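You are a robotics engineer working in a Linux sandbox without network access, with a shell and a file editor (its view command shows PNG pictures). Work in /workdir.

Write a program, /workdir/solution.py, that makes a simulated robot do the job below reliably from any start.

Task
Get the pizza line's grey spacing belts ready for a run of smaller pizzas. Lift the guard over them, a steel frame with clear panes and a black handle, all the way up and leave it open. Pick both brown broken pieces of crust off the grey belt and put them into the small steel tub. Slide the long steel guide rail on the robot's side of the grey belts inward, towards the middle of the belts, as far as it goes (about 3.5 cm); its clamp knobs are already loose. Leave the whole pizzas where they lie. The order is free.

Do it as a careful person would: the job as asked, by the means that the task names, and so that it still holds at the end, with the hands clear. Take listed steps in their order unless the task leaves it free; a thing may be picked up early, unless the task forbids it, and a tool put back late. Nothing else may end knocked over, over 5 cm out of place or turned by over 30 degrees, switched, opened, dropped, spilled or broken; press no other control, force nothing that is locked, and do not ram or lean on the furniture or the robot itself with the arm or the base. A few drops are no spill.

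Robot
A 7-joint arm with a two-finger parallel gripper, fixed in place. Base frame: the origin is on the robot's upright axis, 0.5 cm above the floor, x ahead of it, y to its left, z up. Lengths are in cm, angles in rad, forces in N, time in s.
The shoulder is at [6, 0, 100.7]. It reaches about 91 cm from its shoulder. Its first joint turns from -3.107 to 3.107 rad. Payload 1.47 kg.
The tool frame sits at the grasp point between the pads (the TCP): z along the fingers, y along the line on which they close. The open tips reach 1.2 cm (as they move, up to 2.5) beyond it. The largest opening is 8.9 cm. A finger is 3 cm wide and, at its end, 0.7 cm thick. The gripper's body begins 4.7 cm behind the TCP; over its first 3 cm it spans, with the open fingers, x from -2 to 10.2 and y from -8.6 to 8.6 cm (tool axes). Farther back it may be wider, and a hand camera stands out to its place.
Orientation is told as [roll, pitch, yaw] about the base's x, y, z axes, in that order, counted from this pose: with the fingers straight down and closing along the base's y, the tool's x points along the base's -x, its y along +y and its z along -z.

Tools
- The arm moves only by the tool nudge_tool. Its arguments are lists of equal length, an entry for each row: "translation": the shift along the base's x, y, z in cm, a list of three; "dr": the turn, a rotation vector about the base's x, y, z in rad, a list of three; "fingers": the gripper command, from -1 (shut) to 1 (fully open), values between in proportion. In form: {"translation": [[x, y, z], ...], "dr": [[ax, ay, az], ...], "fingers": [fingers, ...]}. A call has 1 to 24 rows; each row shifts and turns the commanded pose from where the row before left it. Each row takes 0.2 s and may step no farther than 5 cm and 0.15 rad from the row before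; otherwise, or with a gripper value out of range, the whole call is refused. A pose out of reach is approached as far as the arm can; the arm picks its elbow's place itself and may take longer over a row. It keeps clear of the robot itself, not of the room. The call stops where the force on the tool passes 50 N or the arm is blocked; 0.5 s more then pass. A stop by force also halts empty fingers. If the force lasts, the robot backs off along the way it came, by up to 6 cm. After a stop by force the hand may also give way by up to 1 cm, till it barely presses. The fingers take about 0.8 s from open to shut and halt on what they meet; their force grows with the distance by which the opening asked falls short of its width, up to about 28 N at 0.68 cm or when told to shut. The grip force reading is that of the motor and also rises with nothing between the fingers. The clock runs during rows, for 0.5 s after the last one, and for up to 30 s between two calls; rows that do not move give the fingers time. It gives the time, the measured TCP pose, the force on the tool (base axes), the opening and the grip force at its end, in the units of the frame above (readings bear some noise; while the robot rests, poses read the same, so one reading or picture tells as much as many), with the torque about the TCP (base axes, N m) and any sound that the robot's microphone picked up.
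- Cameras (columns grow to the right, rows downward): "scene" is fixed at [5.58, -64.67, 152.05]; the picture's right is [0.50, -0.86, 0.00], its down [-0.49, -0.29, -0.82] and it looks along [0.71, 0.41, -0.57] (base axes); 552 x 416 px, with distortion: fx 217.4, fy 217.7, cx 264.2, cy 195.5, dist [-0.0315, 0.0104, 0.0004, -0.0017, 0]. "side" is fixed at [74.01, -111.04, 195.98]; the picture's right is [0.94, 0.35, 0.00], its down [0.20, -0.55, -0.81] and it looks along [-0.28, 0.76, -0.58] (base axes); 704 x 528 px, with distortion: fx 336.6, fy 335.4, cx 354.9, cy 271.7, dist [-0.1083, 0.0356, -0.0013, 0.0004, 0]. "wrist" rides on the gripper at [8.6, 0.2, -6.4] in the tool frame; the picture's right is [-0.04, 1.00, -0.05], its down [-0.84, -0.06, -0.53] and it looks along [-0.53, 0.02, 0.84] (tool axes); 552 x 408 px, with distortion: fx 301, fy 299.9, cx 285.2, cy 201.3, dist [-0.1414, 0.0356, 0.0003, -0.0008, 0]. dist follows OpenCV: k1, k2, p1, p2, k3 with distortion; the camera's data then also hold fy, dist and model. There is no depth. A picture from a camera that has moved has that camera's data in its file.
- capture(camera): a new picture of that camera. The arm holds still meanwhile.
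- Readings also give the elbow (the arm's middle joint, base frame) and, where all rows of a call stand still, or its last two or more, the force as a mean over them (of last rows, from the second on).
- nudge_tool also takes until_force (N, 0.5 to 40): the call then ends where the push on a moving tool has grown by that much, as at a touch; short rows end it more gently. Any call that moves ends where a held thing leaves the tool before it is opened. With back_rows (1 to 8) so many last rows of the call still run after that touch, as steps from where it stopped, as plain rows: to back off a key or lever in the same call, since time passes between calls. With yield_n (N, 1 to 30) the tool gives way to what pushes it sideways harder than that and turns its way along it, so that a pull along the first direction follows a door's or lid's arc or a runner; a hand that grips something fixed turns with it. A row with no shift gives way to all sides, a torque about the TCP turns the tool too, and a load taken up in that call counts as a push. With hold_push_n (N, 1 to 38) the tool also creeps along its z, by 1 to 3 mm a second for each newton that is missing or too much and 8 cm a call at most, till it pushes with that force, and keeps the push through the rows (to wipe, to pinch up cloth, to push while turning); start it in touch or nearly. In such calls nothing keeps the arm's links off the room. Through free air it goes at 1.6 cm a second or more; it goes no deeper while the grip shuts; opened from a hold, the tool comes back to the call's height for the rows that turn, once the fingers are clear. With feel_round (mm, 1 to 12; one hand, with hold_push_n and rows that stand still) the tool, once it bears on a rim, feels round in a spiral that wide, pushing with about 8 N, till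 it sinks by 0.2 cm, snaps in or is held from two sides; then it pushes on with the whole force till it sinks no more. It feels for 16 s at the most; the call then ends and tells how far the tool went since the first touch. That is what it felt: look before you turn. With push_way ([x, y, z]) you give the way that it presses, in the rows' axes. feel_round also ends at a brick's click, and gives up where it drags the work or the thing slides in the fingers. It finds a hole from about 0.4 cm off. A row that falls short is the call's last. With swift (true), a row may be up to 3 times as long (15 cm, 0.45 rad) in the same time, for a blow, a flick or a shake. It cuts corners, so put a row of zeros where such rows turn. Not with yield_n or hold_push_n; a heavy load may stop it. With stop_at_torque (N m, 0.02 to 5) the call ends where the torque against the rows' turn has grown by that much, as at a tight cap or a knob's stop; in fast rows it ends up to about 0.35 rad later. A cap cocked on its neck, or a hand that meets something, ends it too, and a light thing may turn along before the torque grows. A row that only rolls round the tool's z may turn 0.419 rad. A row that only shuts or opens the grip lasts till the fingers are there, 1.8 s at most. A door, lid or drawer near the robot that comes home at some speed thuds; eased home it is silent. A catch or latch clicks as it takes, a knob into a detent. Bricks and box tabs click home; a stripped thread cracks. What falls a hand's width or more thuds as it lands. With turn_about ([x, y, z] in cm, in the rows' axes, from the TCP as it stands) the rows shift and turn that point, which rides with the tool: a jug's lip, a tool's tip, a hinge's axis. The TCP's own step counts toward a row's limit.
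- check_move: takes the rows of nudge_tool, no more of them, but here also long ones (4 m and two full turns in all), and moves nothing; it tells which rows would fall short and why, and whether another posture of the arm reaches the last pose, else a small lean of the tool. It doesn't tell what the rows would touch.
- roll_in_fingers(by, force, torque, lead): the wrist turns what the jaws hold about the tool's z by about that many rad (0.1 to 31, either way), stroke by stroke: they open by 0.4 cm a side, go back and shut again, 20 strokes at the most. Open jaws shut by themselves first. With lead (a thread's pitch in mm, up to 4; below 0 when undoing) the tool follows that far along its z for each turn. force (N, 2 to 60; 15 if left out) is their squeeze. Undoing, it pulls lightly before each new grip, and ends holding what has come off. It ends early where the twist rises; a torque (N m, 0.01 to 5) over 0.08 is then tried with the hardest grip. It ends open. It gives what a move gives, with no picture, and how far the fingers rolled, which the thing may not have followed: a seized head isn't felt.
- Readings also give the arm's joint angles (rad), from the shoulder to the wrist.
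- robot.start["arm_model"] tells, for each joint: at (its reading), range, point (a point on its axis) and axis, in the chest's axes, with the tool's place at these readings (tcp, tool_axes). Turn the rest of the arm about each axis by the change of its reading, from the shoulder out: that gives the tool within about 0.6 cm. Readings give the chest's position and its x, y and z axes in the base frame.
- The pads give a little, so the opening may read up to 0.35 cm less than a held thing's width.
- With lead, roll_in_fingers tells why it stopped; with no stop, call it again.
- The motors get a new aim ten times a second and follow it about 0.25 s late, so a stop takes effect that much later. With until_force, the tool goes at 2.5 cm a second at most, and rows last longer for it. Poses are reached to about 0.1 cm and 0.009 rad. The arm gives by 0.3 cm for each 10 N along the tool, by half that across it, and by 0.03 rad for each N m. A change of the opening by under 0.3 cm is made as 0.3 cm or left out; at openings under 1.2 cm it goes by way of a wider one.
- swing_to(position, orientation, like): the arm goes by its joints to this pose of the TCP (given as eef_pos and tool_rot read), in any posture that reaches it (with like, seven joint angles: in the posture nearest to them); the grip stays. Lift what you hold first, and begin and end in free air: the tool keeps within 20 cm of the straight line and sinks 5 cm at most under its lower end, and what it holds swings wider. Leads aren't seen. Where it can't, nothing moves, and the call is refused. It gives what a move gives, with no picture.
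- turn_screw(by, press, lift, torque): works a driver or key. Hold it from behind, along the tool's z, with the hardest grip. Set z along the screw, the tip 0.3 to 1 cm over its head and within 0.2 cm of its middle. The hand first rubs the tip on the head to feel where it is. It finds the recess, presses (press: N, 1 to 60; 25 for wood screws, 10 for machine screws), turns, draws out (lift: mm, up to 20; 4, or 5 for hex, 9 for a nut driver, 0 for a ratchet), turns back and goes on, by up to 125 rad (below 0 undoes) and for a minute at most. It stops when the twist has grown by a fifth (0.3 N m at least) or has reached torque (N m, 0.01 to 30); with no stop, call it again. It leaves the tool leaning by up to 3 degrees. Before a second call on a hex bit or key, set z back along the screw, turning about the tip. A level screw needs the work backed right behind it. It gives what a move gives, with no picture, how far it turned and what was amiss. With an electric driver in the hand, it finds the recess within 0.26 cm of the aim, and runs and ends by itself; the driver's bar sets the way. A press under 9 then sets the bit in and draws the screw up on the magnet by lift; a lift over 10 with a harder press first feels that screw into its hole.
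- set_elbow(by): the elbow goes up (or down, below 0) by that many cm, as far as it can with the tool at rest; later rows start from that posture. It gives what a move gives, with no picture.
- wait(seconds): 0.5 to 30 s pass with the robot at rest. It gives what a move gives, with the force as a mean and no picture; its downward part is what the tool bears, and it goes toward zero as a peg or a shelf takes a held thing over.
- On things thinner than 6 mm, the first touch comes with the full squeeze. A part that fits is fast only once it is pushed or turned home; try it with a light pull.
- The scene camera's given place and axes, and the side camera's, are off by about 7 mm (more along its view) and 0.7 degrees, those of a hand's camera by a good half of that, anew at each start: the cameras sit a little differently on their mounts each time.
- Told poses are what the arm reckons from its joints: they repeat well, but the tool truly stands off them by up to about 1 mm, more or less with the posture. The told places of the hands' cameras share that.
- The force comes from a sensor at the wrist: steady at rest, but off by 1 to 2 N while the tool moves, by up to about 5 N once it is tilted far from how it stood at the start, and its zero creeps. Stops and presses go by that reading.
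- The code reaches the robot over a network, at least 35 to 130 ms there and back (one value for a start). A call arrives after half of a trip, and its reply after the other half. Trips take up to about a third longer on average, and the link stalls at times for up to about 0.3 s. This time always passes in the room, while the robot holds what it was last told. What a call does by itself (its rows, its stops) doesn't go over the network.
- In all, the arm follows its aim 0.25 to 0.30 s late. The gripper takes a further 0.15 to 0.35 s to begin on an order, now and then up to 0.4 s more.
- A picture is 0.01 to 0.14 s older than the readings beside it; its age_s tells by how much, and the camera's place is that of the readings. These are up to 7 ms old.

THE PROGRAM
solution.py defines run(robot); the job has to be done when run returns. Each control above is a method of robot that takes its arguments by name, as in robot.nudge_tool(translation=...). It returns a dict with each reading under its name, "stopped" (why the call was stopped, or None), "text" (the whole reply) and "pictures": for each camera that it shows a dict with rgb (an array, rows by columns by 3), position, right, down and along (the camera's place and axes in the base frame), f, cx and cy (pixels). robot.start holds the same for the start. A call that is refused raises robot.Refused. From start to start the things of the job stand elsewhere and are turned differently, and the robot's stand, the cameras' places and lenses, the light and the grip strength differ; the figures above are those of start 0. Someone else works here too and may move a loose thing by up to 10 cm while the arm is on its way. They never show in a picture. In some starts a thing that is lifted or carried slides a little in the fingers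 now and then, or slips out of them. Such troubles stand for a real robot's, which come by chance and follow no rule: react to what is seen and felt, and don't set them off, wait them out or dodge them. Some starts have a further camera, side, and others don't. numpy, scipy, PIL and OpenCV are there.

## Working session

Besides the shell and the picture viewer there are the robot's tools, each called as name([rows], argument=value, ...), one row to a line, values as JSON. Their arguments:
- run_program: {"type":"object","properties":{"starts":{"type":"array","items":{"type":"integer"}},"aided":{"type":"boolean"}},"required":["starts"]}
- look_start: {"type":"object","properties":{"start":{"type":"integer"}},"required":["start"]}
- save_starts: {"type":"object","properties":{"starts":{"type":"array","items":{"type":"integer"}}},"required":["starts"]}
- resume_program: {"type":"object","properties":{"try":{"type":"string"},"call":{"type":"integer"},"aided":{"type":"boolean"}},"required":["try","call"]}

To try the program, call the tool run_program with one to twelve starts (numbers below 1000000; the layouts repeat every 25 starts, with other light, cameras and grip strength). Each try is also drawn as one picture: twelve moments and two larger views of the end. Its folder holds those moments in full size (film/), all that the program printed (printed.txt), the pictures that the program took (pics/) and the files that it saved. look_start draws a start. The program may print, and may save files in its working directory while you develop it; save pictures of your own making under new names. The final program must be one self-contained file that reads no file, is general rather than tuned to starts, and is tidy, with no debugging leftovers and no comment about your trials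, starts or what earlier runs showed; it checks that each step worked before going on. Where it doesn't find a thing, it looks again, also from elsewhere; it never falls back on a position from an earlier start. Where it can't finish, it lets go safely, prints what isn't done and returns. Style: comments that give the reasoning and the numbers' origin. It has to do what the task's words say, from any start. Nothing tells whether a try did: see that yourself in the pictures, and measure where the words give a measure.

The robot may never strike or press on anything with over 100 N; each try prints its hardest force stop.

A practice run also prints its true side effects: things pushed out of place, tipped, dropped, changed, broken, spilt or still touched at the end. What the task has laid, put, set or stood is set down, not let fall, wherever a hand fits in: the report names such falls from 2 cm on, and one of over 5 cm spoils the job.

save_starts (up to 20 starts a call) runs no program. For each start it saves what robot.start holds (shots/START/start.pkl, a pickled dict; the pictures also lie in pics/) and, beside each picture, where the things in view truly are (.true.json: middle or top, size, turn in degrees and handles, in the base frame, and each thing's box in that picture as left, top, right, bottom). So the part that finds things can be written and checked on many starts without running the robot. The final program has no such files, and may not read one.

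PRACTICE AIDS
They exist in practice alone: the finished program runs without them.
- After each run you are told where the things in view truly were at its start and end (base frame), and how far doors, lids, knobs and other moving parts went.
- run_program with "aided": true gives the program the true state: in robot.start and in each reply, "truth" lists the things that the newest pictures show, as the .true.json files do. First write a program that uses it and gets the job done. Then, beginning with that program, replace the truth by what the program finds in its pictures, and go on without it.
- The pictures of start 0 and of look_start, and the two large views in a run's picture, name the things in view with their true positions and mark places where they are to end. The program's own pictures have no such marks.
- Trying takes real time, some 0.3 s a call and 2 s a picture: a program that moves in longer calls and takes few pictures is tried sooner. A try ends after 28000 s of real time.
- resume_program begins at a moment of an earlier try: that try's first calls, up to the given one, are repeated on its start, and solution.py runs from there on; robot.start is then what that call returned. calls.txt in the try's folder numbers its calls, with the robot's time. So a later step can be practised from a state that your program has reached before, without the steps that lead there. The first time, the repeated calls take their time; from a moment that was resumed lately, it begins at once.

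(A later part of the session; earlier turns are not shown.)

```bash
cd /workdir && wc -l src/p1.py src/p2.py src/p3.py && cat src/p1.py
```

```text
  590 src/p1.py
  317 src/p2.py
  506 src/p3.py
 1413 total
"""Get the pizza line ready: open the guard, clear the two crusts, slide the rail in.

The line is one rigid machine, so the program first finds where it stands and then works in
the line's own frame (cm):
    x  across the belts, away from the robot; 0 at the post that carries the guide rail
    y  along the belts, from the blue belt towards the guard; 0 at the same post
    z  up; 0 on the belts
The machine's and the hand's dimensions were measured by triangulation with the robot's cameras.
Whatever can stand differently (the machine, guard, rail, crusts, tub, pizzas) is looked for.
"""
import contextlib
import heapq
import itertools
import warnings
from collections import namedtuple

import cv2
import numpy as np
from scipy import ndimage
from scipy.optimize import least_squares
from scipy.spatial.transform import Rotation


class Trouble(Exception):
    """A step did not work; the message says what was seen or felt."""


class NoWay(Trouble):
    """The arm cannot get to a posture; it has touched nothing."""


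# ------------------------------------------------------------------------------------ geometry

Pose = namedtuple('Pose', 'at axes')        # TCP and the tool's axes as columns
X, Y, Z = np.eye(3)
FINGERS_DOWN = np.diag([-1.0, 1.0, -1.0])   # the tool's axes where tool_rot reads zero


def turn(vector):
    """Rotation matrix (or matrices) of a rotation vector."""
    return Rotation.from_rotvec(vector).as_matrix()


def turn_between(first, second):
    """Rotation vector (or vectors) that takes the first axes to the second."""
    return Rotation.from_matrix(second @ np.swapaxes(first, -1, -2)).as_rotvec()


def length(vectors):
    return np.linalg.norm(vectors, axis=-1)


def unit(vectors):
    return vectors / length(vectors)[..., None]


def bearing(vector):
    """Compass angle of a vector in degrees."""
    return np.degrees(np.arctan2(vector[1], vector[0]))


def level(heading):
    """Level unit vector at a compass angle in degrees."""
    return np.array([np.cos(np.radians(heading)), np.sin(np.radians(heading)), 0.0])


def aim(heading, tilt, roll=0.0):
    """Tool axes with the fingers tilted from straight down towards a heading (degrees).

    Without roll the fingers close along a level line and the hand camera is on top.
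    """
    return Rotation.from_euler('ZYZ', [heading, 180 - tilt, 180 + roll], degrees=True).as_matrix()


def subdivide(poses, step, angle):
    """The same path, first pose included, in straight steps of at most step cm and angle rad."""
    fine = [poses[0]]
    for first, second in zip(poses, poses[1:]):
        shift, spin = second.at - first.at, turn_between(first.axes, second.axes)
        count = int(max(length(shift) / step, length(spin) / angle)) + 1
        fine += [Pose(first.at + shift * part, turn(spin * part) @ first.axes)
                 for part in np.arange(1, count + 1) / count]
    return fine


def shifted(pose, shift):
    return Pose(pose.at + shift, pose.axes)


def tool_pose(reading):
    """The pose that a reading tells, in the base frame."""
    axes = Rotation.from_euler('xyz', reading['tool_rot']).as_matrix() @ FINGERS_DOWN
    return Pose(np.array(reading['eef_pos']), axes)


class Solid:
    """A box whose edges along one of its axes may be rounded, up to a full cylinder."""

    def __init__(self, xs, ys, zs, radius=0.0, along=2, origin=(0, 0, 0), axes=np.eye(3)):
        spans = np.array([xs, ys, zs], float)
        order = [(along + 1) % 3, (along + 2) % 3, along]
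        self.middle = origin + axes @ spans.mean(axis=1)
        self.half = (np.ptp(spans, axis=1) / 2)[order] - [radius, radius, 0]
        self.axes, self.radius = axes[:, order], radius

    def distance(self, points):
        """Signed distance of points from the surface, below zero inside."""
        def corner(a, b):
            return np.hypot(np.maximum(a, 0), np.maximum(b, 0)) + np.minimum(np.maximum(a, b), 0)
        out = np.abs((points - self.middle) @ self.axes) - self.half
        return corner(corner(out[..., 0], out[..., 1]) - self.radius, out[..., 2])


def nearest(parts, without, points, far):
    """Distance of points from named groups of solids; beyond far it does not matter."""
    middle = points.reshape(-1, 3).mean(axis=0)
    within = length(points - middle).max() + far
    distance = np.full(points.shape[:-1], far)
    for solid in (solid for name in parts if name not in without for solid in parts[name]):
        if solid.distance(middle) < within:
            distance = np.minimum(distance, solid.distance(points))
    return distance


# --------------------------------------------------------------------------------- the machine

BELT_HEIGHT = 90.0                          # over the base; the stand differs by about 1 cm
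HINGE = np.array([61.35, 0.0, 36.5])        # the guard turns about y through this point
GUARD_OPEN = 52.0                           # degrees from shut to its stop
RAIL_TRAVEL = 3.5                           # from the task
RAIL_TOP, RAIL_OUTER, RAIL_INNER = 4.6, -1.3, 2.1
RAIL_KINK, RAIL_FLARE = -9.5, 9.0           # before this y the rail flares out by 9 degrees
PIZZA_RADIUS, PIZZA_TOP = 14.0, 2.1
CRUST_TOP = 1.3
TUB_HALF, TUB_HEIGHT, TUB_CORNER = np.array([9.6, 8.45]), 7.7, 3.0   # outside of its rim
TUB_FLOOR = 0.5

FIXED_PARTS = {
    'belts': [Solid((-9, 48), (-150, 130), (-90, 0))],
    'frame': [
        Solid((-15, -9), (-38, 130), (-90, -6)),                # beam beside the grey belts
        Solid((-21, -12), (-6, 20), (-30, -14)),                # air knobs and their hoses
        Solid((-9, -5), (-150, -37.6), (0, 3.9)),               # white guides of the blue belt
        Solid((39, 70), (-150, -37.6), (0, 3.9)),
        Solid((-30.4, -8.4), (-150, -37.6), (-21, 9), 6, 1),    # covers beside the blue belt
        Solid((43, 66), (-150, -37.6), (-21, 9), 6, 1),
        Solid((35, 46), (-36, 130), (0, RAIL_TOP)),             # far guide rail
        Solid((58, 100), (-25, 130), (-90, 40)),                # control cabinet
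        Solid((-14.4, 48), (1.5, 3.3), (13.7, 15.5), 0.9, 0),   # cross rod and its upright
        Solid((-14.5, -12.3), (1.4, 3.6), (-10, 15.5), 1.1),
        Solid((17.6, 20.4), (0.8, 3.6), (10.8, 21), 1.4),       # clamp of the sensor rod
        Solid((18.1, 19.7), (-33.4, 45), (17.1, 18.7), 0.8, 1),  # sensor rod and its cable
        Solid((18.1, 19.7), (-27, 3), (18.4, 20.2), 0.8, 1),
        Solid((16.5, 22), (-29.3, -25.8), (9.5, 20)),           # laser eye on its plate
    ]}
GUARD_PARTS = {                                                 # as it stands when shut
    'guard': [
        Solid((-19, -15), (-6.8, 95), (-10.6, 22)),             # front
        Solid((0, 18.5), (-6.8, 95), (-9, 0), origin=(-19, 0, 22), axes=turn(-Y * np.pi / 4)),
        Solid((-6, 60), (-6.8, 95), (23, 35.5)),                # roof with its end plates
        Solid((-17, -8), (-7, 0), (-10, -5))],                  # tongue of the safety switch
    'handle': [Solid((-23.8, -19), (-2.7, 15.7), (-5.5, -3))]}


def on_guard(points, angle):
    """Where points of the shut guard are when it is open by angle degrees (broadcasts)."""
    cos, sin = np.cos(np.radians(angle)), np.sin(np.radians(angle))
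    x, y, z = np.moveaxis(points - HINGE, -1, 0)
    return HINGE + np.stack(np.broadcast_arrays(x * cos + z * sin, y, z * cos - x * sin), axis=-1)


def handle_bar(y):
    """Middle of the handle's bowed bar on the shut guard; its posts are at y = -1.4 and 14.4."""
    y = np.asarray(y, float)
    return np.stack([-22.9 + 1.3 * ((y - 6.5) / 7.9) ** 2, y, np.full_like(y, -4.25)], axis=-1)


Tub = namedtuple('Tub', 'at heading scale')
Crust = namedtuple('Crust', 'at heading length width')          # at: on the surface beneath it


class Line:
    """Where the machine stands, the state of its movable parts, and the room they leave."""

    def __init__(self, place):
        self.move_to(place)
        self.guard = (0.0, 15.0)            # the angles that it may stand at: shut or ajar
        self.doubt = 0.0                    # how far the place may be off
        self.rail = 0.0
        self.tub = None
        self.pizzas = []
        self.crusts = []                    # those that the hand is not going for

    def move_to(self, place):
        """place: the frame's origin (x, y, z) and its turn (rad) in the robot's base frame."""
        self.place = np.array(place, float)
        self.origin, self.axes = self.place[:3], turn(Z * self.place[3])

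    def from_base(self, pose):
        return Pose((pose.at - self.origin) @ self.axes, self.axes.T @ pose.axes)

    def to_base(self, pose):
        return Pose(self.origin + self.axes @ pose.at, self.axes @ pose.axes)

    def stand(self):
        base = self.from_base(Pose(np.zeros(3), np.eye(3)))
        on_base = dict(origin=base.at, axes=base.axes)
        return {'stand': [Solid((-13.5, -5.5), (12.5, 20.5), (70, 150), 4, **on_base),  # mast
                          Solid((-16, 2), (6, 27), (148, 162), **on_base),              # its head
                          Solid((-18, 24), (-20, 24), (0, 75), **on_base),              # plate
                          Solid((-1, 13), (-7, 7), (75, 88), 7, **on_base)]}            # arm's foot

    def parts(self):
        slid = X * self.rail
        parts = dict(
            FIXED_PARTS,
            rail=[Solid((RAIL_OUTER, RAIL_INNER), (RAIL_KINK, 100), (0, RAIL_TOP), origin=slid),
                  Solid((RAIL_OUTER, RAIL_INNER), (-26.2, 0), (0, RAIL_TOP),
                        origin=slid + Y * RAIL_KINK, axes=turn(-Z * np.radians(RAIL_FLARE)))],
            clamp=[Solid((-1, 1.2), (-1, 1.2), (0, 14), 1.1, origin=slid),
                   Solid((-2, 2.4), (-3.4, 5), (12.5, 19.5), origin=slid)],
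            pizza=[Solid((-PIZZA_RADIUS, PIZZA_RADIUS), (-PIZZA_RADIUS, PIZZA_RADIUS),
                         (0, PIZZA_TOP), PIZZA_RADIUS, origin=middle) for middle in self.pizzas],
            crust=[Solid((-c.length / 2, c.length / 2), (-c.width / 2, c.width / 2), (0, CRUST_TOP),
                         origin=c.at, axes=turn(Z * np.radians(c.heading))) for c in self.crusts])
        if self.tub is None:                # until it is seen it may be anywhere on the blue belt
            parts['tub'] = [Solid((-7, 41), (-110, -48), (0, 8.2))]
        else:                               # four walls, as thick as the rim and the draft
            (a, b), top = TUB_HALF * self.tub.scale, (0, TUB_HEIGHT * self.tub.scale)
            on_tub = dict(origin=self.tub.at, axes=turn(Z * np.radians(self.tub.heading)))
            parts['tub'] = [wall for s in (-1, 1) for wall in (
                Solid((s * (a - 1.8), s * a), (-b, b), top, **on_tub),
                Solid((-a, a), (s * (b - 1.8), s * b), top, **on_tub))]
        return parts

    def distance(self, points, without=(), guard=None):
        """Distance of points from the nearest part; guard may give one angle for each point."""
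        angles = np.linspace(*self.guard, 1 + int(np.ptp(self.guard) / 4))
        far = 10.0 + self.doubt             # the thickest link's radius and ample clearance
        machine = [nearest(self.parts(), without, points, far)]
        machine += [nearest(GUARD_PARTS, without, on_guard(points, -angle), far)
                    for angle in (angles if guard is None else [guard])]
        return np.minimum(np.min(machine, axis=0) - self.doubt,
                          nearest(self.stand(), (), points, far))


# ---------------------------------------------------------------------------- the arm and hand

WIDEST = 8.9
FINGER_HALF = 1.5                           # half a finger's width


def tip_reach(opening):
    """How far the tips stand beyond the TCP: the linkage draws them back as it opens."""
    return np.interp(opening, [0, 2.7, 4.9, 7, WIDEST], [2.5, 2.45, 2.25, 1.85, 1.2])


def lowest_corner(axes, opening):
    """From the TCP to the middle between the lowest corners of the fingers."""
    return axes @ [-FINGER_HALF, 0, tip_reach(opening)]


def hand_balls(opening):
    """The fingers and the rest of the hand as balls: rows of x, y, z, radius in tool axes."""
    pad, tip, both = opening / 2, tip_reach(opening), (-1, 1)
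    fingers = [(x, s * (pad + 0.35), z, 0.4) for x in (-1.2, 0, 1.2) for s in both
               for z in (tip - 0.3, 0.5)]
    fingers += [(x, s * (pad + 0.6), -1.2, 0.7) for x in (-0.9, 0.9) for s in both]
    body = [(0, s * (pad + 1.8), -3.0, 1.4) for s in both]                          # linkage
    body += [(0, s * (0.8 * pad + 4.1), -4.9, 1.1) for s in both]
    body += [(0, y, -6.6, 2.3) for y in (-3.2, 0, 3.2)]                             # housing
    body += [(0, s * y, z, r) for s in both for y, z, r in ((2.5, -9.3, 2.9), (1.6, -12, 3.4))]
    body += [(0, 0, z, 3.9) for z in np.arange(-26, -13, 2)]                        # wrist
    body += [(0, -4.4, -16, 1.3)]                                                   # plug
    body += [(-5.1, s, z, 0.8) for s in both for z in (-9, -11.3)]                  # back block
    body += [(x, s * 0.9, z, 0.5) for s in both                                     # camera
             for x, z in ((9.45, -7.15), (10.3, -8.6), (8.65, -9.55), (7.8, -8.1))]
    body += [(9.05, 0, -8.35, 1.3)]
    body += [(3.6 + 0.85 * k, 0, -12.2 + 0.55 * k, 0.65) for k in range(6)]         # its strut
    return np.array(fingers), np.array(body)


class Arm:
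    """Kinematics from robot.start['arm_model'], for many postures at once."""

    def __init__(self, start, line):
        model, chest = start['arm_model'], np.array(start['chest position'])
        self.line = line
        self.rest = np.array(model['at'])
        self.points = np.array(model['point']) + chest
        self.axes = unit(np.array(model['axis']))
        self.tool = Pose(np.array(model['tcp']) + chest,
                         Rotation.from_matrix(np.array(model['tool_axes']).T).as_matrix())
        # Stay off the joints' ends, and do not fold the elbow or the wrist onto the arm itself.
        self.low, self.high = np.array(model['range']).T + [[0.08], [-0.08]]
        self.high[3], self.low[5], self.high[5] = 2.85, -1.2, 2.5

    def forward(self, joints):
        """TCPs, tool axes, and a point on and the direction of each joint's axis."""
        base = self.line.from_base(Pose(np.zeros(3), np.eye(3)))
        shift, spin = np.tile(base.at, (len(joints), 1)), np.tile(base.axes, (len(joints), 1, 1))
        points, axes = [], []
        for point, axis, change in zip(self.points, self.axes, (joints - self.rest).T):
            points.append(shift + spin @ point)
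            axes.append(spin @ axis)
            spin = spin @ turn(np.outer(change, axis))
            shift = points[-1] - spin @ point
        return (shift + spin @ self.tool.at, spin @ self.tool.axes,
                np.stack(points, axis=1), np.stack(axes, axis=1))

    def shoulder(self):
        return (self.points[1] - self.line.origin) @ self.line.axes

    def spare_reach(self, pose):
        """The wrist is 24.7 cm behind the TCP, 7.6 aside, and 64.9 from the shoulder at most."""
        back = pose.axes.T @ (pose.at - self.shoulder()) - 24.7 * Z
        return 64.9 - np.hypot(back[2], length(back[:2]) - 7.6)

    def strain(self, joints):
        """How far postures are from plain ones: twisted, leaning far back or tightly folded."""
        leaning, folded = np.maximum(-0.7 - joints[..., 1], 0), np.maximum(joints[..., 3] - 2.5, 0)
        return 0.15 * np.abs(joints[..., [2, 4]]).sum(axis=-1) + 3 * (leaning + folded)

    def slopes(self, joints):
        """TCPs, tool axes, and how each joint shifts and turns the tool; 30 cm count as 1 rad."""
        at, tool, points, axes = self.forward(joints)
        return at, tool, np.concatenate([np.cross(axes, at[:, None] - points) / 30, axes], axis=2)

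    def agility(self, joints):
        """Zero in a singular posture, where the joints leap and the tool leaves its path."""
        return np.linalg.svd(self.slopes(joints)[2], compute_uv=False)[:, -1]

    def solve(self, joints, pose, rounds):
        """Step postures to a pose by least joint motion, as the robot does along its rows."""
        for done in range(rounds + 1):
            at, tool, slope = self.slopes(joints)
            error = np.hstack([(pose.at - at) / 30, turn_between(tool, pose.axes)])
            if done == rounds or length(error).max() < 5e-4:
                return joints, length(error) < 3e-3
            damped = slope.transpose(0, 2, 1) @ slope + 3e-4 * np.eye(6)
            step = (slope @ np.linalg.solve(damped, error[..., None]))[..., 0]
            step /= np.maximum(1, np.abs(step).max(axis=1, keepdims=True) / 0.4)
            joints = np.clip(joints + step, self.low, self.high)

    def postures(self, pose, now):
        """Different postures that reach a pose, with the elbow swung to either side."""
        ahead = np.radians(bearing(self.line.to_base(pose).at - self.points[1]))
        seeds = [now] + [[ahead - 0.6 * swing, lean, swing, 1.5, twist, 0.8, roll - twist]
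                         for swing in np.linspace(-1.5, 1.5, 9) for lean in (-0.4, 0.6)
                         for twist in (-1.5, 0, 1.5) for roll in (-1.5, 1.5)]
        joints, reached = self.solve(np.clip(seeds, self.low, self.high), pose, 30)
        joints = joints[reached]
        return joints[np.sort(np.unique(np.round(joints / 0.2), axis=0, return_index=True)[1])]

    def trace(self, joints, poses):
        """The joint paths (posture, step, joint) of those postures that can follow the poses."""
        paths = joints[:, None]
        for pose in poses[1:]:
            if not len(paths):
                break
            joints, reached = self.solve(paths[:, -1], pose, 8)
            smooth = np.abs(joints - paths[:, -1]).max(axis=1) < 0.45
            paths = np.concatenate([paths, joints[:, None]], axis=1)[reached & smooth]
        return paths

    def link_balls(self, joints):
        """The links from the upper arm to the wrist as balls: middles and radii."""
        _, _, points, axes = self.forward(joints)
        shoulder, elbow, wrist = points[:, 1], points[:, 3], points[:, 4]
        upper, elbow_pin, fore, wrist_pin = (axes[:, k] for k in (2, 3, 4, 5))
        heel = wrist - 27 * fore
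        rods = [(shoulder + 14 * upper, shoulder + 20 * upper, 6.0, 2),
                (elbow + elbow_pin, elbow - 7 * elbow_pin, 5.2, 3),
                (heel - 7 * elbow_pin, heel, 5.2, 3),
                (heel + 4 * fore, wrist - 15 * fore, 5.0, 3),
                (wrist - 11 * fore - 3.5 * wrist_pin, wrist - 5.5 * wrist_pin, 4.3, 4),
                (wrist - 2.5 * wrist_pin, wrist, 4.2, 2)]
        middles = [a + (b - a) * part for a, b, _, count in rods
                   for part in np.linspace(0, 1, count)]
        return np.stack(middles, axis=1), np.array([r for *_, r, n in rods for _ in range(n)])


NO_LOAD = np.zeros((0, 4))
Plan = namedtuple('Plan', 'room agility joints')    # the least on the way; where to begin
Way = namedtuple('Way', 'cost poses opening')   # cost: its drawbacks, on the scale of 1 / clearance


class Hand:
    """Moves the robot in the line's frame, on ways that are checked against the machine."""

    def __init__(self, robot, line):
        self.robot, self.line = robot, line
        self.arm = Arm(robot.start, line)
        self.reading = robot.start
        self.aimed = line.to_base(self.pose)        # the pose and the opening last commanded
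        self.asked = min(self.opening, WIDEST)
        self.load = NO_LOAD                 # what the fingers hold, as balls in tool axes
        self.trail = []                     # poses passed since the last swing
        self.refused = []                   # postures that the robot would not swing to
        self.random = np.random.default_rng(0)

    @property
    def pose(self):
        return self.line.from_base(tool_pose(self.reading))

    @property
    def joints(self):
        return np.array(self.reading['joint angles'])

    @property
    def opening(self):
        return self.reading['gripper_width']

    @property
    def force(self):
        return np.array(self.reading['wrist_force']) @ self.line.axes

    def hand_room(self, poses, opening, touching=(), guard=None):
        """The hand's clearance at each pose; the fingers may touch the parts that are named."""
        at, axes = np.array([p.at for p in poses]), np.array([p.axes for p in poses])
        guard = None if guard is None else np.asarray(guard)[:, None]
        fingers, body = hand_balls(opening)
        rooms = []
        for balls, without in ((np.vstack([fingers, self.load]), touching), (body, ())):
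            middles = at[:, None] + balls[:, :3] @ axes.transpose(0, 2, 1)
            rooms.append((self.line.distance(middles, without, guard) - balls[:, 3]).min(axis=1))
        return np.minimum(*rooms)

    def arm_room(self, paths, guard=None):
        """The links' clearance at each step of joint paths (path, step, joint)."""
        middles, radii = self.arm.link_balls(paths.reshape(-1, 7))
        middles = middles.reshape(*paths.shape[:2], -1, 3)
        guard = None if guard is None else np.asarray(guard)[:, None]
        room = (self.line.distance(middles, guard=guard) - radii).min(axis=2)
        return np.min([room] + [10 * (length(paths - bad) - 0.2) for bad in self.refused], axis=0)

    def plan(self, poses, guard=None, from_here=False):
        """The best posture in which to begin a path of close-set poses, or None."""
        first = self.joints[None] if from_here else self.arm.postures(poses[0], self.joints)
        paths = self.arm.trace(first, poses)
        if not len(paths):
            return None
        room = self.arm_room(paths, guard).min(axis=1)
        agility = self.arm.agility(paths.reshape(-1, 7)).reshape(len(paths), -1).min(axis=1)
        slack = np.minimum(paths - self.arm.low, self.arm.high - paths).min(axis=(1, 2))
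        # Clearance and agility count up to a point; then come free joints, a plain posture and a
        # short way.
        merit = (np.minimum(room, 3.5) + 30 * np.minimum(agility, 0.15) + 4 * np.minimum(slack, 0.2)
                 - self.arm.strain(paths).mean(axis=1) - 0.15 * length(paths[:, 0] - self.joints))
        usable = (room > 0.3) & (agility > 0.06)
        best = np.argmax(np.where(usable, merit, -np.inf))
        return Plan(room[best], agility[best], paths[best, 0]) if usable[best] else None

    def choose(self, ways, touching=(), from_here=False):
        """The way with the least cost and risk that the arm can follow, and its plan."""
        spare = [min(map(self.arm.spare_reach, way.poses[from_here:])) for way in ways]
        queue = [(way.cost + 0.5 / spare[k], k, None)
                 for k, way in enumerate(ways) if spare[k] > 0.3]
        heapq.heapify(queue)
        tries = 60                          # of the arm's postures, which take the most time
        while queue and tries:              # a way is rated only while it could still be the best
            cost, k, known = heapq.heappop(queue)
            if isinstance(known, Plan):
                return ways[k], known
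            if known is None:
                poses = subdivide(ways[k].poses, 1.0, 0.06)
                room = np.minimum(self.hand_room(poses, ways[k].opening, touching), 3)
                if room.min() > (min(0.1, room[0] - 0.05) if from_here else 0.1):
                    risk = 1 / np.maximum(room, 0.1) - 1 / 3
                    heapq.heappush(queue, (cost + risk.max() + risk.mean(), k, poses))
            else:
                tries -= 1
                plan = self.plan(known, from_here=from_here)
                if plan:
                    risk = max(0, 2 / plan.room - 2 / 3) + max(0, 0.3 / plan.agility - 2)
                    heapq.heappush(queue, (cost + risk, k, plan))
        planned = [entry for entry in queue if isinstance(entry[2], Plan)]
        return (ways[min(planned)[1]], min(planned)[2]) if planned else (None, None)

    def room(self, postures):
        """For each posture, the clearance of the hand, of the links, and of the hand to the arm."""
        at, axes, points, _ = self.arm.forward(postures)
        return np.c_[self.hand_room(list(map(Pose, at, axes)), self.opening),
                     self.arm_room(postures[None])[0], length(at - points[:, 1]) - 19]

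    def route(self, goal):
        """Postures to swing through: random ways grow from both ends until two of them meet."""
        ends = np.array([self.joints, goal])
        end_room = self.room(ends)
        if end_room[1].min() < 0:
            raise NoWay('no room for the arm there')

        def is_clear(first, second):        # 3 cm off everything; less only near a cramped end
            path = np.linspace(first, second, int(np.abs(second - first).max() / 0.05) + 2)
            nearness = np.maximum(1 - length(path[:, None] - ends) / 1.2, 0)
            lack = (nearness[..., None] * np.maximum(3.3 - end_room, 0)).max(axis=1)
            return (self.room(path) > 3 - lack).all()

        trees = [[[end]] for end in ends]
        way = list(ends) if is_clear(*ends) else None
        for attempt in range(1000):
            if way:
                break
            mine, other = trees[attempt % 2], trees[1 - attempt % 2]
            target = ends[0] + (goal - ends[0]) * self.random.random()
            target = np.clip(target + self.random.normal(0, 0.6, 7), self.arm.low, self.arm.high)
            stem = min(mine, key=lambda w: length(w[-1] - target))
            tip = stem[-1] + (target - stem[-1]) / max(1, length(target - stem[-1]) / 0.4)
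            if is_clear(stem[-1], tip):
                mine.append(stem + [tip])
                rest = min(other, key=lambda w: length(w[-1] - tip))
                if is_clear(tip, rest[-1]):
                    way = (mine[-1] + rest[::-1])[::-1 if attempt % 2 else 1]
        if not way:
            raise NoWay('no clear way for the arm')
        corners, k = [], 0
        while k < len(way) - 1:             # leave out every corner that is not needed
            k = next((n for n in range(len(way) - 1, k + 1, -1) if is_clear(way[k], way[n])), k + 1)
            corners.append(way[k])
        return corners

    def swing(self, goal):
        """Take up a posture, in hops so short that the robot goes straight by its joints."""
        for _ in range(3):
            corners = [self.joints, *self.route(goal)]
            hops = [hop for a, b in zip(corners, corners[1:])
                    for hop in np.linspace(a, b, int(np.abs(b - a).max() / 0.7) + 2)[1:]]
            if all(map(self.hop, hops)):
                return
        raise NoWay('the robot refuses to swing there')

    def hop(self, joints):
        at, axes, _, _ = self.arm.forward(joints[None])
        pose = self.line.to_base(Pose(at[0], axes[0]))
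        with warnings.catch_warnings():     # at a gimbal lock any of the answers will do
            warnings.simplefilter('ignore')
            angles = Rotation.from_matrix(pose.axes @ FINGERS_DOWN).as_euler('xyz')
        try:
            self.reading = self.robot.swing_to(position=pose.at.tolist(),
                                               orientation=angles.tolist(), like=joints.tolist())
        except self.robot.Refused:
            self.refused.append(joints)
            return False
        if self.reading['stopped']:
            self.aimed = self.line.to_base(self.pose)
            raise Trouble(f'a swing was stopped: {self.reading["stopped"]}')
        self.aimed, self.trail = pose, [self.pose]
        return True

    def follow(self, poses, step=2.5, **options):
        """Run along straight lines through the poses; gives why it stopped early, or None."""
        fine = subdivide([self.aimed, *map(self.line.to_base, poses)], step, step * 0.04)
        for begin in range(0, len(fine) - 1, 24):
            rows = list(zip(fine[begin:], fine[begin + 1:begin + 25]))
            self.reading = self.robot.nudge_tool(
                translation=[(b.at - a.at).tolist() for a, b in rows],
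                dr=[turn_between(a.axes, b.axes).tolist() for a, b in rows],
                fingers=[2 * self.asked / WIDEST - 1] * len(rows), **options)
            self.aimed = rows[-1][1]
            if self.reading['stopped'] or length(self.aimed.at - self.reading['eef_pos']) > 2:
                self.aimed = self.line.to_base(self.pose)
                return self.reading['stopped'] or 'the arm fell short'
        self.trail += poses
        return None

    def move(self, poses, step=2.5, **options):
        """Like follow, where nothing should be met."""
        stopped = self.follow(poses, step, **options)
        if stopped:
            raise Trouble(f'a move was stopped: {stopped}')

    def go(self, pose):
        """Bring the tool to a pose in free air; False if that is cramped or awkward to reach."""
        if self.arm.spare_reach(pose) < 1 or self.hand_room([pose], self.opening)[0] < 3:
            return False
        for _ in range(3):                  # a posture that was refused is not planned again
            plan = self.plan([pose])
            if plan is None or plan.room < 3 or self.arm.strain(plan.joints) > 0.4:
                break
            with contextlib.suppress(NoWay):
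                self.swing(plan.joints)
                return True
        return False

    def grip(self, opening):
        opening = min(opening, WIDEST)
        if abs(opening - self.asked) > 0.3:         # the gripper makes no smaller change
            self.asked = opening
            self.reading = self.robot.nudge_tool(translation=[[0, 0, 0]], dr=[[0, 0, 0]],
                                                 fingers=[2 * opening / WIDEST - 1])
```

```bash
cd /workdir && cat src/p2.py
```

```text
# -------------------------------------------------------------------------------------- seeing

# Colours are told by their warmth: (red - blue) / (red + blue), which is 0 for grey and steel.
BLUE = -0.35            # half way to the blue belt
WARM = 0.12             # half way to a crust's pale broken edge
BROWN = 0.23            # between the print on the wrapped pizza (up to 0.2) and a crust's top (0.3)
MAP_STEP = 0.15         # about a pixel of the hand's camera at its viewing distance
BLUE_NEAR, BLUE_FAR, BLUE_END = -4.9, 38.9, -29.85      # the blue belt's sides (x) and its end (y)
GUIDE_TOP = 3.9                                         # of the white guides along its sides


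class View:
    """A picture with its camera; points are given in the line's frame.

    For the hand's camera, reading is the arm's last one. Once it is known how far that camera
    sits from its told place (lens_error, in tool axes), the fingers are left out of the picture.
    cast is the camera's colour cast; a close view holds too little grey to tell it.
    """

    def __init__(self, picture, line, reading=None, lens_error=None, cast=None):
        self.line, self.reading = line, reading
        self.in_base = Pose(np.array(picture['position']),
                            np.array([picture[axis] for axis in ('right', 'down', 'along')]).T)
        self.matrix = np.array([[picture['f'], 0, picture['cx']],
                                [0, picture.get('fy', picture['f']), picture['cy']], [0, 0, 1.0]])
        self.distortion = np.array(picture.get('dist', np.zeros(5)), float)
        rgb = cv2.GaussianBlur(np.asarray(picture['rgb'], np.float32), (0, 0), 0.8)
        if cast is None:                    # in a wide view, what is nearly grey is truly grey
            tints = (rgb + 1) / (rgb + 1).mean(axis=2, keepdims=True)
            cast = np.median(np.vstack([np.ones(3), tints[np.ptp(tints, axis=2) < 0.35]]), axis=0)
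        self.cast = cast
        red, green, blue = np.moveaxis(rgb / cast, -1, 0)
        # Ratios do not change with the light; the offsets keep the grain of dark places out.
        self.light = np.log(rgb.max(axis=2) + 10)
        self.warmth = (red - blue) / (red + blue + 30)
        self.redness = (red - green) / (red + green + 30)
        self.free = np.zeros(red.shape, np.uint8)           # where the room is to be seen
        self.free[2:-2, 2:-2] = 1
        if lens_error is not None:
            self.in_base = shifted(self.in_base, tool_pose(reading).axes @ lens_error)
            self.cover_fingers(reading['gripper_width'])

    @property
    def pose(self):
        return self.line.from_base(self.in_base)

    def on_tool(self, points):
        tool = self.line.from_base(tool_pose(self.reading))
        return tool.at + points @ tool.axes.T

    def cover_fingers(self, opening):
        finger, linkage = ((tip_reach(opening) + 0.2, 1), (-1.5, 1.7)), ((-1.4, 2.3), (-6, 7))
        for side, part in itertools.product((-1, 1), (finger, linkage)):
            corners = np.array([(x, side * (opening / 2 + y), z) for x in (-1.6, 1.6)
                                for z, thickness in part for y in (-0.2, thickness)])
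            outline = cv2.convexHull(np.int32(self.pixels(self.on_tool(corners))))
            cv2.fillConvexPoly(self.free, outline, 0)

    def pixels(self, points):
        """Where points show; those behind the camera or far aside land outside the picture."""
        local = (points - self.pose.at) @ self.pose.axes
        depth = np.maximum(local[..., 2], length(local[..., :2]) / 2.5)
        x, y = local[..., 0] / depth, local[..., 1] / depth
        k1, k2, p1, p2, k3 = self.distortion
        r2 = x * x + y * y
        gain = 1 + r2 * (k1 + r2 * (k2 + r2 * k3)) + 2 * (p2 * x + p1 * y)
        bent = np.stack([x * gain + p2 * r2, y * gain + p1 * r2], axis=-1)
        return bent * np.diag(self.matrix)[:2] + self.matrix[:2, 2]

    def rays(self, mask):
        """Directions, in the base frame, of the pixels of a mask."""
        pixels = np.argwhere(mask)[:, None, ::-1].astype(float)
        if not len(pixels):
            return np.zeros((0, 3))
        flat = cv2.undistortPointsIter(pixels, self.matrix, self.distortion, None, None,
                                       (cv2.TERM_CRITERIA_COUNT, 30, 0))[:, 0]
        return np.c_[flat, np.ones(len(flat))] @ self.in_base.axes.T

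    def sample(self, image, points):
        """The image's values at points; NaN where they are out of sight."""
        where = np.moveaxis(self.pixels(points), -1, 0)[::-1]
        image = np.where(self.free, image, np.nan)
        return ndimage.map_coordinates(image, where, order=1, cval=np.nan)


def search(score, guess, spans, steps):
    """The parameters that score best on a grid round a guess and on two finer ones; the score."""
    spans, steps = np.array(spans, float), np.array(steps, float)
    for _ in range(3):
        offsets = np.meshgrid(*map(np.arange, -spans, spans + steps / 2, steps))
        grid = guess + np.stack(offsets, axis=-1).reshape(-1, len(guess))
        scores = np.concatenate([score(grid[k:k + 1000]) for k in range(0, len(grid), 1000)])
        guess, spans, steps = grid[np.argmax(scores)], steps, steps / 3
    return guess, scores.max()


def find_lens_error(view):
    """How far the hand's camera sits from its told place, by the open fingertips' outline."""
    pad, tip = view.reading['gripper_width'] / 2, tip_reach(view.reading['gripper_width'])
    outside, inside = [], []
    for side in (-1, 1):
        corners = np.array([(1, pad + 0.7, tip - 2), (1, pad + 0.7, tip), (1, pad, tip),
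                            (-1, pad, tip), (-1, pad, tip - 2)]) * [FINGER_HALF, side, 1]
        for first, second in zip(view.on_tool(corners), view.on_tool(corners[1:])):
            outward = side * unit(np.cross(first - view.pose.at, second - first))
            for part, reach in itertools.product((0.25, 0.5, 0.75), (0.05, 0.15)):
                outside.append(first + (second - first) * part + outward * reach)
                inside.append(first + (second - first) * part - outward * reach)

    def contrast(errors):
        shifts = (view.on_tool(errors) - view.on_tool(np.zeros(3)))[:, None]
        step = view.sample(view.light, outside - shifts) - view.sample(view.light, inside - shifts)
        return np.nan_to_num(np.tanh(step)).mean(axis=1)

    error, score = search(contrast, np.zeros(3), [2.4] * 3, [0.2] * 3)
    return error if score > 0.4 else None   # black on grey gives 0.65, a chance match 0.3


def belt_outline(views):
    """Eyes and rays (base frame) to the blue belt's outline: that of each largest blue patch."""
    eyes, rays = [], []
    for view in views:
        blue = view.warmth < BLUE
        solid = ndimage.binary_opening(view.warmth < 1.4 * BLUE, iterations=2)
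        patches, _ = ndimage.label(ndimage.binary_dilation(solid, iterations=6))  # across the seam
        belt = patches == 1 + np.argmax(np.bincount(patches.ravel(), minlength=2)[1:])
        edge = ndimage.binary_dilation(blue) & ~ndimage.binary_erosion(blue)
        rays.append(view.rays(belt & edge & (view.free > 0) & (belt.mean() > 0.015)))
        eyes.append(np.broadcast_to(view.in_base.at, rays[-1].shape))
    return np.vstack(eyes), np.vstack(rays)


def belt_margins(outline, place):
    """How far inside the blue belt's near side, far side and end rays pass, were the line there.

    A side is bounded by the foot of its white guide or by the guide's top, whichever hides more.
    """
    axes = turn(Z * place[3])
    eyes, rays = (outline[0] - place[:3]) @ axes, outline[1] @ axes
    slopes = rays / np.minimum(rays[:, 2:], -0.05)
    foot, top = (eyes + slopes * (z - eyes[:, 2:]) for z in (0, GUIDE_TOP))
    return np.array([np.minimum(foot[:, 0], top[:, 0]) - BLUE_NEAR,
                     BLUE_FAR - np.maximum(foot[:, 0], top[:, 0]), BLUE_END - foot[:, 1]])


def guess_place(outline):
    """For every turn of the line, lay its belt against the outline's outer points; the best fit."""
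    best, place = 0, None
    for angle in np.radians(np.arange(0, 360, 1.5)) if len(outline[0]) else ():
        margins = belt_margins(outline, np.array([0, 0, BELT_HEIGHT, angle]))[:, ::3]
        near, far, end = np.percentile(margins, (0.5, 2, 5, 10, 18), axis=1).T
        for x, y in itertools.product(np.r_[near, -far], -end):
            inside = (margins + [[-x], [x], [y]]).min(axis=0)
            score = np.sum(np.abs(inside) < 2) - np.sum(inside < -2)
            if x > 0 and score > best:      # the robot stands on the near side
                best, place = score, np.r_[turn(Z * angle) @ [x, y, BELT_HEIGHT], angle]
    return place


def find_place(views, close):
    """The line's place, or None. Only close views tell its height: by the belt's width."""
    outline = belt_outline(views)
    place = guess_place(outline)
    if place is None:
        return None
    change, scale = np.zeros(4), np.array([1, 1, close, 0.02])
    for tolerance in (1, 0.5, 0.25) if close else (2, 1):       # tub and pizza must not pull
        change = least_squares(lambda c: belt_margins(outline, place + c * scale).min(axis=0),
                               change, loss='arctan', f_scale=tolerance).x
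    margins = belt_margins(outline, place + change * scale) / (2 * tolerance)
    near, far, end = np.mean((margins < 1) & (margins.min(axis=0) > -1), axis=1)
    # About half of the outline is the belt's own; the rest runs round tub, pizza and seam.
    sure = near + far > 0.2 and end > 0.01 and (min(near, far) > 0.03 or not close)
    return place + change * scale if sure else None


def find_guard(view):
    """The guard's angle, by its black handle on the lighter steel of its frame; or None."""
    # Points on the handle and all round it; the fourth number is a step up across the line of
    # sight. Of the bar only the shaded half counts: its top may shine as brightly as the steel.
    black = [(*point, up) for point in handle_bar(np.linspace(-2, 15, 12)) for up in (-0.55, -0.2)]
    steel = [(*point, up) for point in handle_bar(np.linspace(2, 11, 8))
             for up in (-1.2, 1.25, 2, 2.8)]
    for side, post in zip((-1, 1), handle_bar([-1.4, 14.4])):
        black += [(*post + X * foot, up) for foot in (0, 1.1, 2.2) for up in (-0.8, -0.4, 0.4)]
        steel += [(*post + X * 2.6, up) for up in (1.8, 2.4)]
        steel += [(*post + X * 1.3 + Y * side * beyond, up)
                  for beyond in (2.8, 3.6) for up in (-0.8, 0, 0.8)]
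    points = np.array(black + steel)

    def gap(guesses):                       # between the darkest steel and the lightest black
        middles = on_guard(points[:, :3], guesses[:, :1]) + guesses[:, 1:, None] * Y
        across = unit(np.cross(middles - view.pose.at, Y))
        light = np.ma.masked_invalid(view.sample(view.light, middles + across * points[:, 3:]))
        light = (light - light.mean(axis=1)[:, None]) / np.hypot(light.std(axis=1), 0.1)[:, None]
        hidden = np.ma.getmaskarray(light).mean(axis=1)
        return (np.percentile(light[:, len(black):].filled(0.5), 12, axis=1)
                - np.percentile(light[:, :len(black)].filled(-0.5), 85, axis=1)
                - 4 * np.maximum(hidden - 0.15, 0))

    (angle, _), score = search(gap, [GUARD_OPEN / 2, 0], [GUARD_OPEN / 2 + 3, 1.5], [0.1, 0.3])
    # The handle scores about 1.1; the dark edges of the panes and of the machine 0.3 at most.
    return max(angle, 0.0) if score > 0.35 else None


def find_tub(view):
    """The tub, by its steel rim against the blue belt, or None."""
    half = TUB_HALF - TUB_CORNER
    ring = np.array([level(heading)[:2] for heading in range(0, 360, 9)]) * 11.5
    outward = unit(ring - np.clip(ring, -half, half))
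    rim = np.clip(ring, -half, half) + outward * TUB_CORNER
    blue = np.clip((BLUE - view.warmth) * 4 + 0.5, 0, 1)
    steel = (1 - blue) * (view.warmth < 0.15)

    def match(guesses):                     # rows of x, y, heading and scale
        axes = turn(np.outer(np.radians(guesses[:, 2]), Z)) * guesses[:, 3, None, None]

        def seen(image, reach):
            points = np.c_[rim + outward * reach, np.full(len(rim), TUB_HEIGHT - 0.3)]
            points = points @ axes.transpose(0, 2, 1) + (guesses[:, :3] * [1, 1, 0])[:, None]
            return np.nan_to_num(view.sample(image, points))

        return np.mean([seen(steel, -reach) * seen(blue, reach) - seen(blue, -reach - 1)
                        for reach in (0.25, 0.9)], axis=(0, 2)) - 8 * (guesses[:, 3] - 1) ** 2

    (x, y, heading, _), _ = search(match, [17, -70, 0, 1], [18, 24, 90, 0], [1.5, 1.5, 15, 0.01])
    (x, y, heading, scale), score = max(    # it is nearly square, so try it both ways round
        (search(match, [x, y, heading + other, 1], [0.8, 0.8, 3, 0.06], [0.4, 0.4, 3, 0.02])
         for other in (0, 90)), key=lambda found: found[1])
    return Tub(np.array([x, y, 0]), heading, scale) if score > 0.35 else None   # a third of the rim


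def find_pizzas(view, known):
    """The known pizzas' middles, brought up to date by the warm discs that this picture shows."""
    ring = np.array([level(heading) for heading in range(0, 360, 10)])
    warm, found = np.clip((view.warmth - 0.05) * 8, 0, 1), []

    def apart(middles):
        return np.all([length(middles - other) > 1.7 * PIZZA_RADIUS for other in found], axis=0)

    def match(middles):
        def seen(reach):
            return view.sample(warm, middles[:, None] + Z + ring * (PIZZA_RADIUS + reach))
        steps = np.nan_to_num([seen(-reach) - seen(reach) for reach in (0.3, 1)])
        return steps.mean(axis=(0, 2)) * apart(middles)

    while True:
        middle, score = search(match, [18, -15, 0], [12, 45, 0], [1, 1, 1e-3])
        if score < 0.25:                    # less than a quarter of a circle does not place it
            return found + [old for old in known if apart(old)]
        found.append(middle)


def map_points(xs, ys, z):
    """A level grid of points."""
    grid = np.meshgrid(np.arange(*xs, MAP_STEP), np.arange(*ys, MAP_STEP), z)
    return np.concatenate(grid, axis=-1)


def find_crusts(view):
    """The crusts in plain sight outside the tub: small brown patches on a map of the belts."""
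    line, eye, crusts = view.line, view.pose.at, []
    points = map_points((BLUE_NEAR, BLUE_FAR), (-95, 40), CRUST_TOP / 2)
    raised = points + (eye - points) * PIZZA_TOP / (eye[2] - CRUST_TOP / 2)     # if on a pizza
    warmth, redness = view.sample(view.warmth, points), view.sample(view.redness, points)

    def from_pizza(spots):
        return np.min([length((spots - middle)[..., :2]) for middle in line.pizzas]
                      + [np.full(spots.shape[:-1], np.inf)], axis=0) - PIZZA_RADIUS

    brown = (warmth > BROWN) & (np.abs(redness - 0.4 * warmth) < 0.22 * warmth)  # not red or yellow
    # Against a belt the pale broken edges show as well; against a pizza's label only the brown.
    clear = np.minimum(from_pizza(points), from_pizza(raised)) > 0.3
    mask = np.where(clear, warmth > WARM, brown)
    # Only the wrapped pizza lies under the way to the tub; the bare one is brown by itself.
    mask &= clear | (points[..., 1] < -12)
    if line.tub:
        mask &= length(points - line.tub.at) > TUB_HALF[1] - 1
    mask = cv2.morphologyEx(np.uint8(mask), cv2.MORPH_CLOSE, np.ones((2, 2)))
    disc = cv2.getStructuringElement(cv2.MORPH_ELLIPSE, (9, 9))     # 1.4 cm: drops rims and cables
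    patches, count = ndimage.label(cv2.morphologyEx(mask, cv2.MORPH_OPEN, disc))
    for patch in (patches == k + 1 for k in range(count)):
        on_pizza = from_pizza(raised[patch].mean(axis=0)) < 0
        spots = (raised if on_pizza else points)[patch]
        middle = spots.mean(axis=0)
        spread, ways = np.linalg.eigh(np.cov(spots[:, :2].T))
        width, long = np.sqrt(12 * spread) + 0.5 * on_pizza         # sides of a like rectangle
        hidden = np.isnan(warmth[cv2.dilate(np.uint8(patch), disc) > patch]).mean()
        sight = np.linspace(middle, eye, 60)[:-5]
        # A crust is about 5 by 3 cm. One that is partly covered would be placed wrongly.
        if (1.7 < width < 4.5 and 3.2 < long < 9 and brown[patch].mean() > 0.4 and hidden < 0.25
                and line.distance(sight, ('belts', 'crust', 'pizza')).min() > 0.4):
            crusts.append(Crust(middle - Z * CRUST_TOP / 2, bearing(ways[:, 1]), long, width))
    return crusts


def shows_crust(view, points):
    """For each point, whether it is warmer than black pads or steel that mirrors a crust."""
    return view.sample(view.warmth, points) > 1.5 * WARM


def holds_crust(view):
    """Whether the gap between the pads, at the corner that pinches, is filled with crust."""
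    corner = lowest_corner(np.eye(3), view.reading['gripper_width'])
    gap = np.array([(x, 0, -z) for x in np.arange(0.1, 1.6, 0.2) for z in (0.2, 0.6, 1)])
    return shows_crust(view, view.on_tool(corner + gap)).mean() > 0.4


def crust_area(view):
    """Square centimetres of the tub's floor that are covered with crust; its walls only mirror."""
    tub = view.line.tub
    a, b = TUB_HALF * tub.scale - 2.6
    floor = map_points((-a, a), (-b, b), TUB_FLOOR + CRUST_TOP / 2)
    covered = shows_crust(view, tub.at + floor @ turn(Z * np.radians(tub.heading)).T)
    return covered.sum() * MAP_STEP ** 2
```

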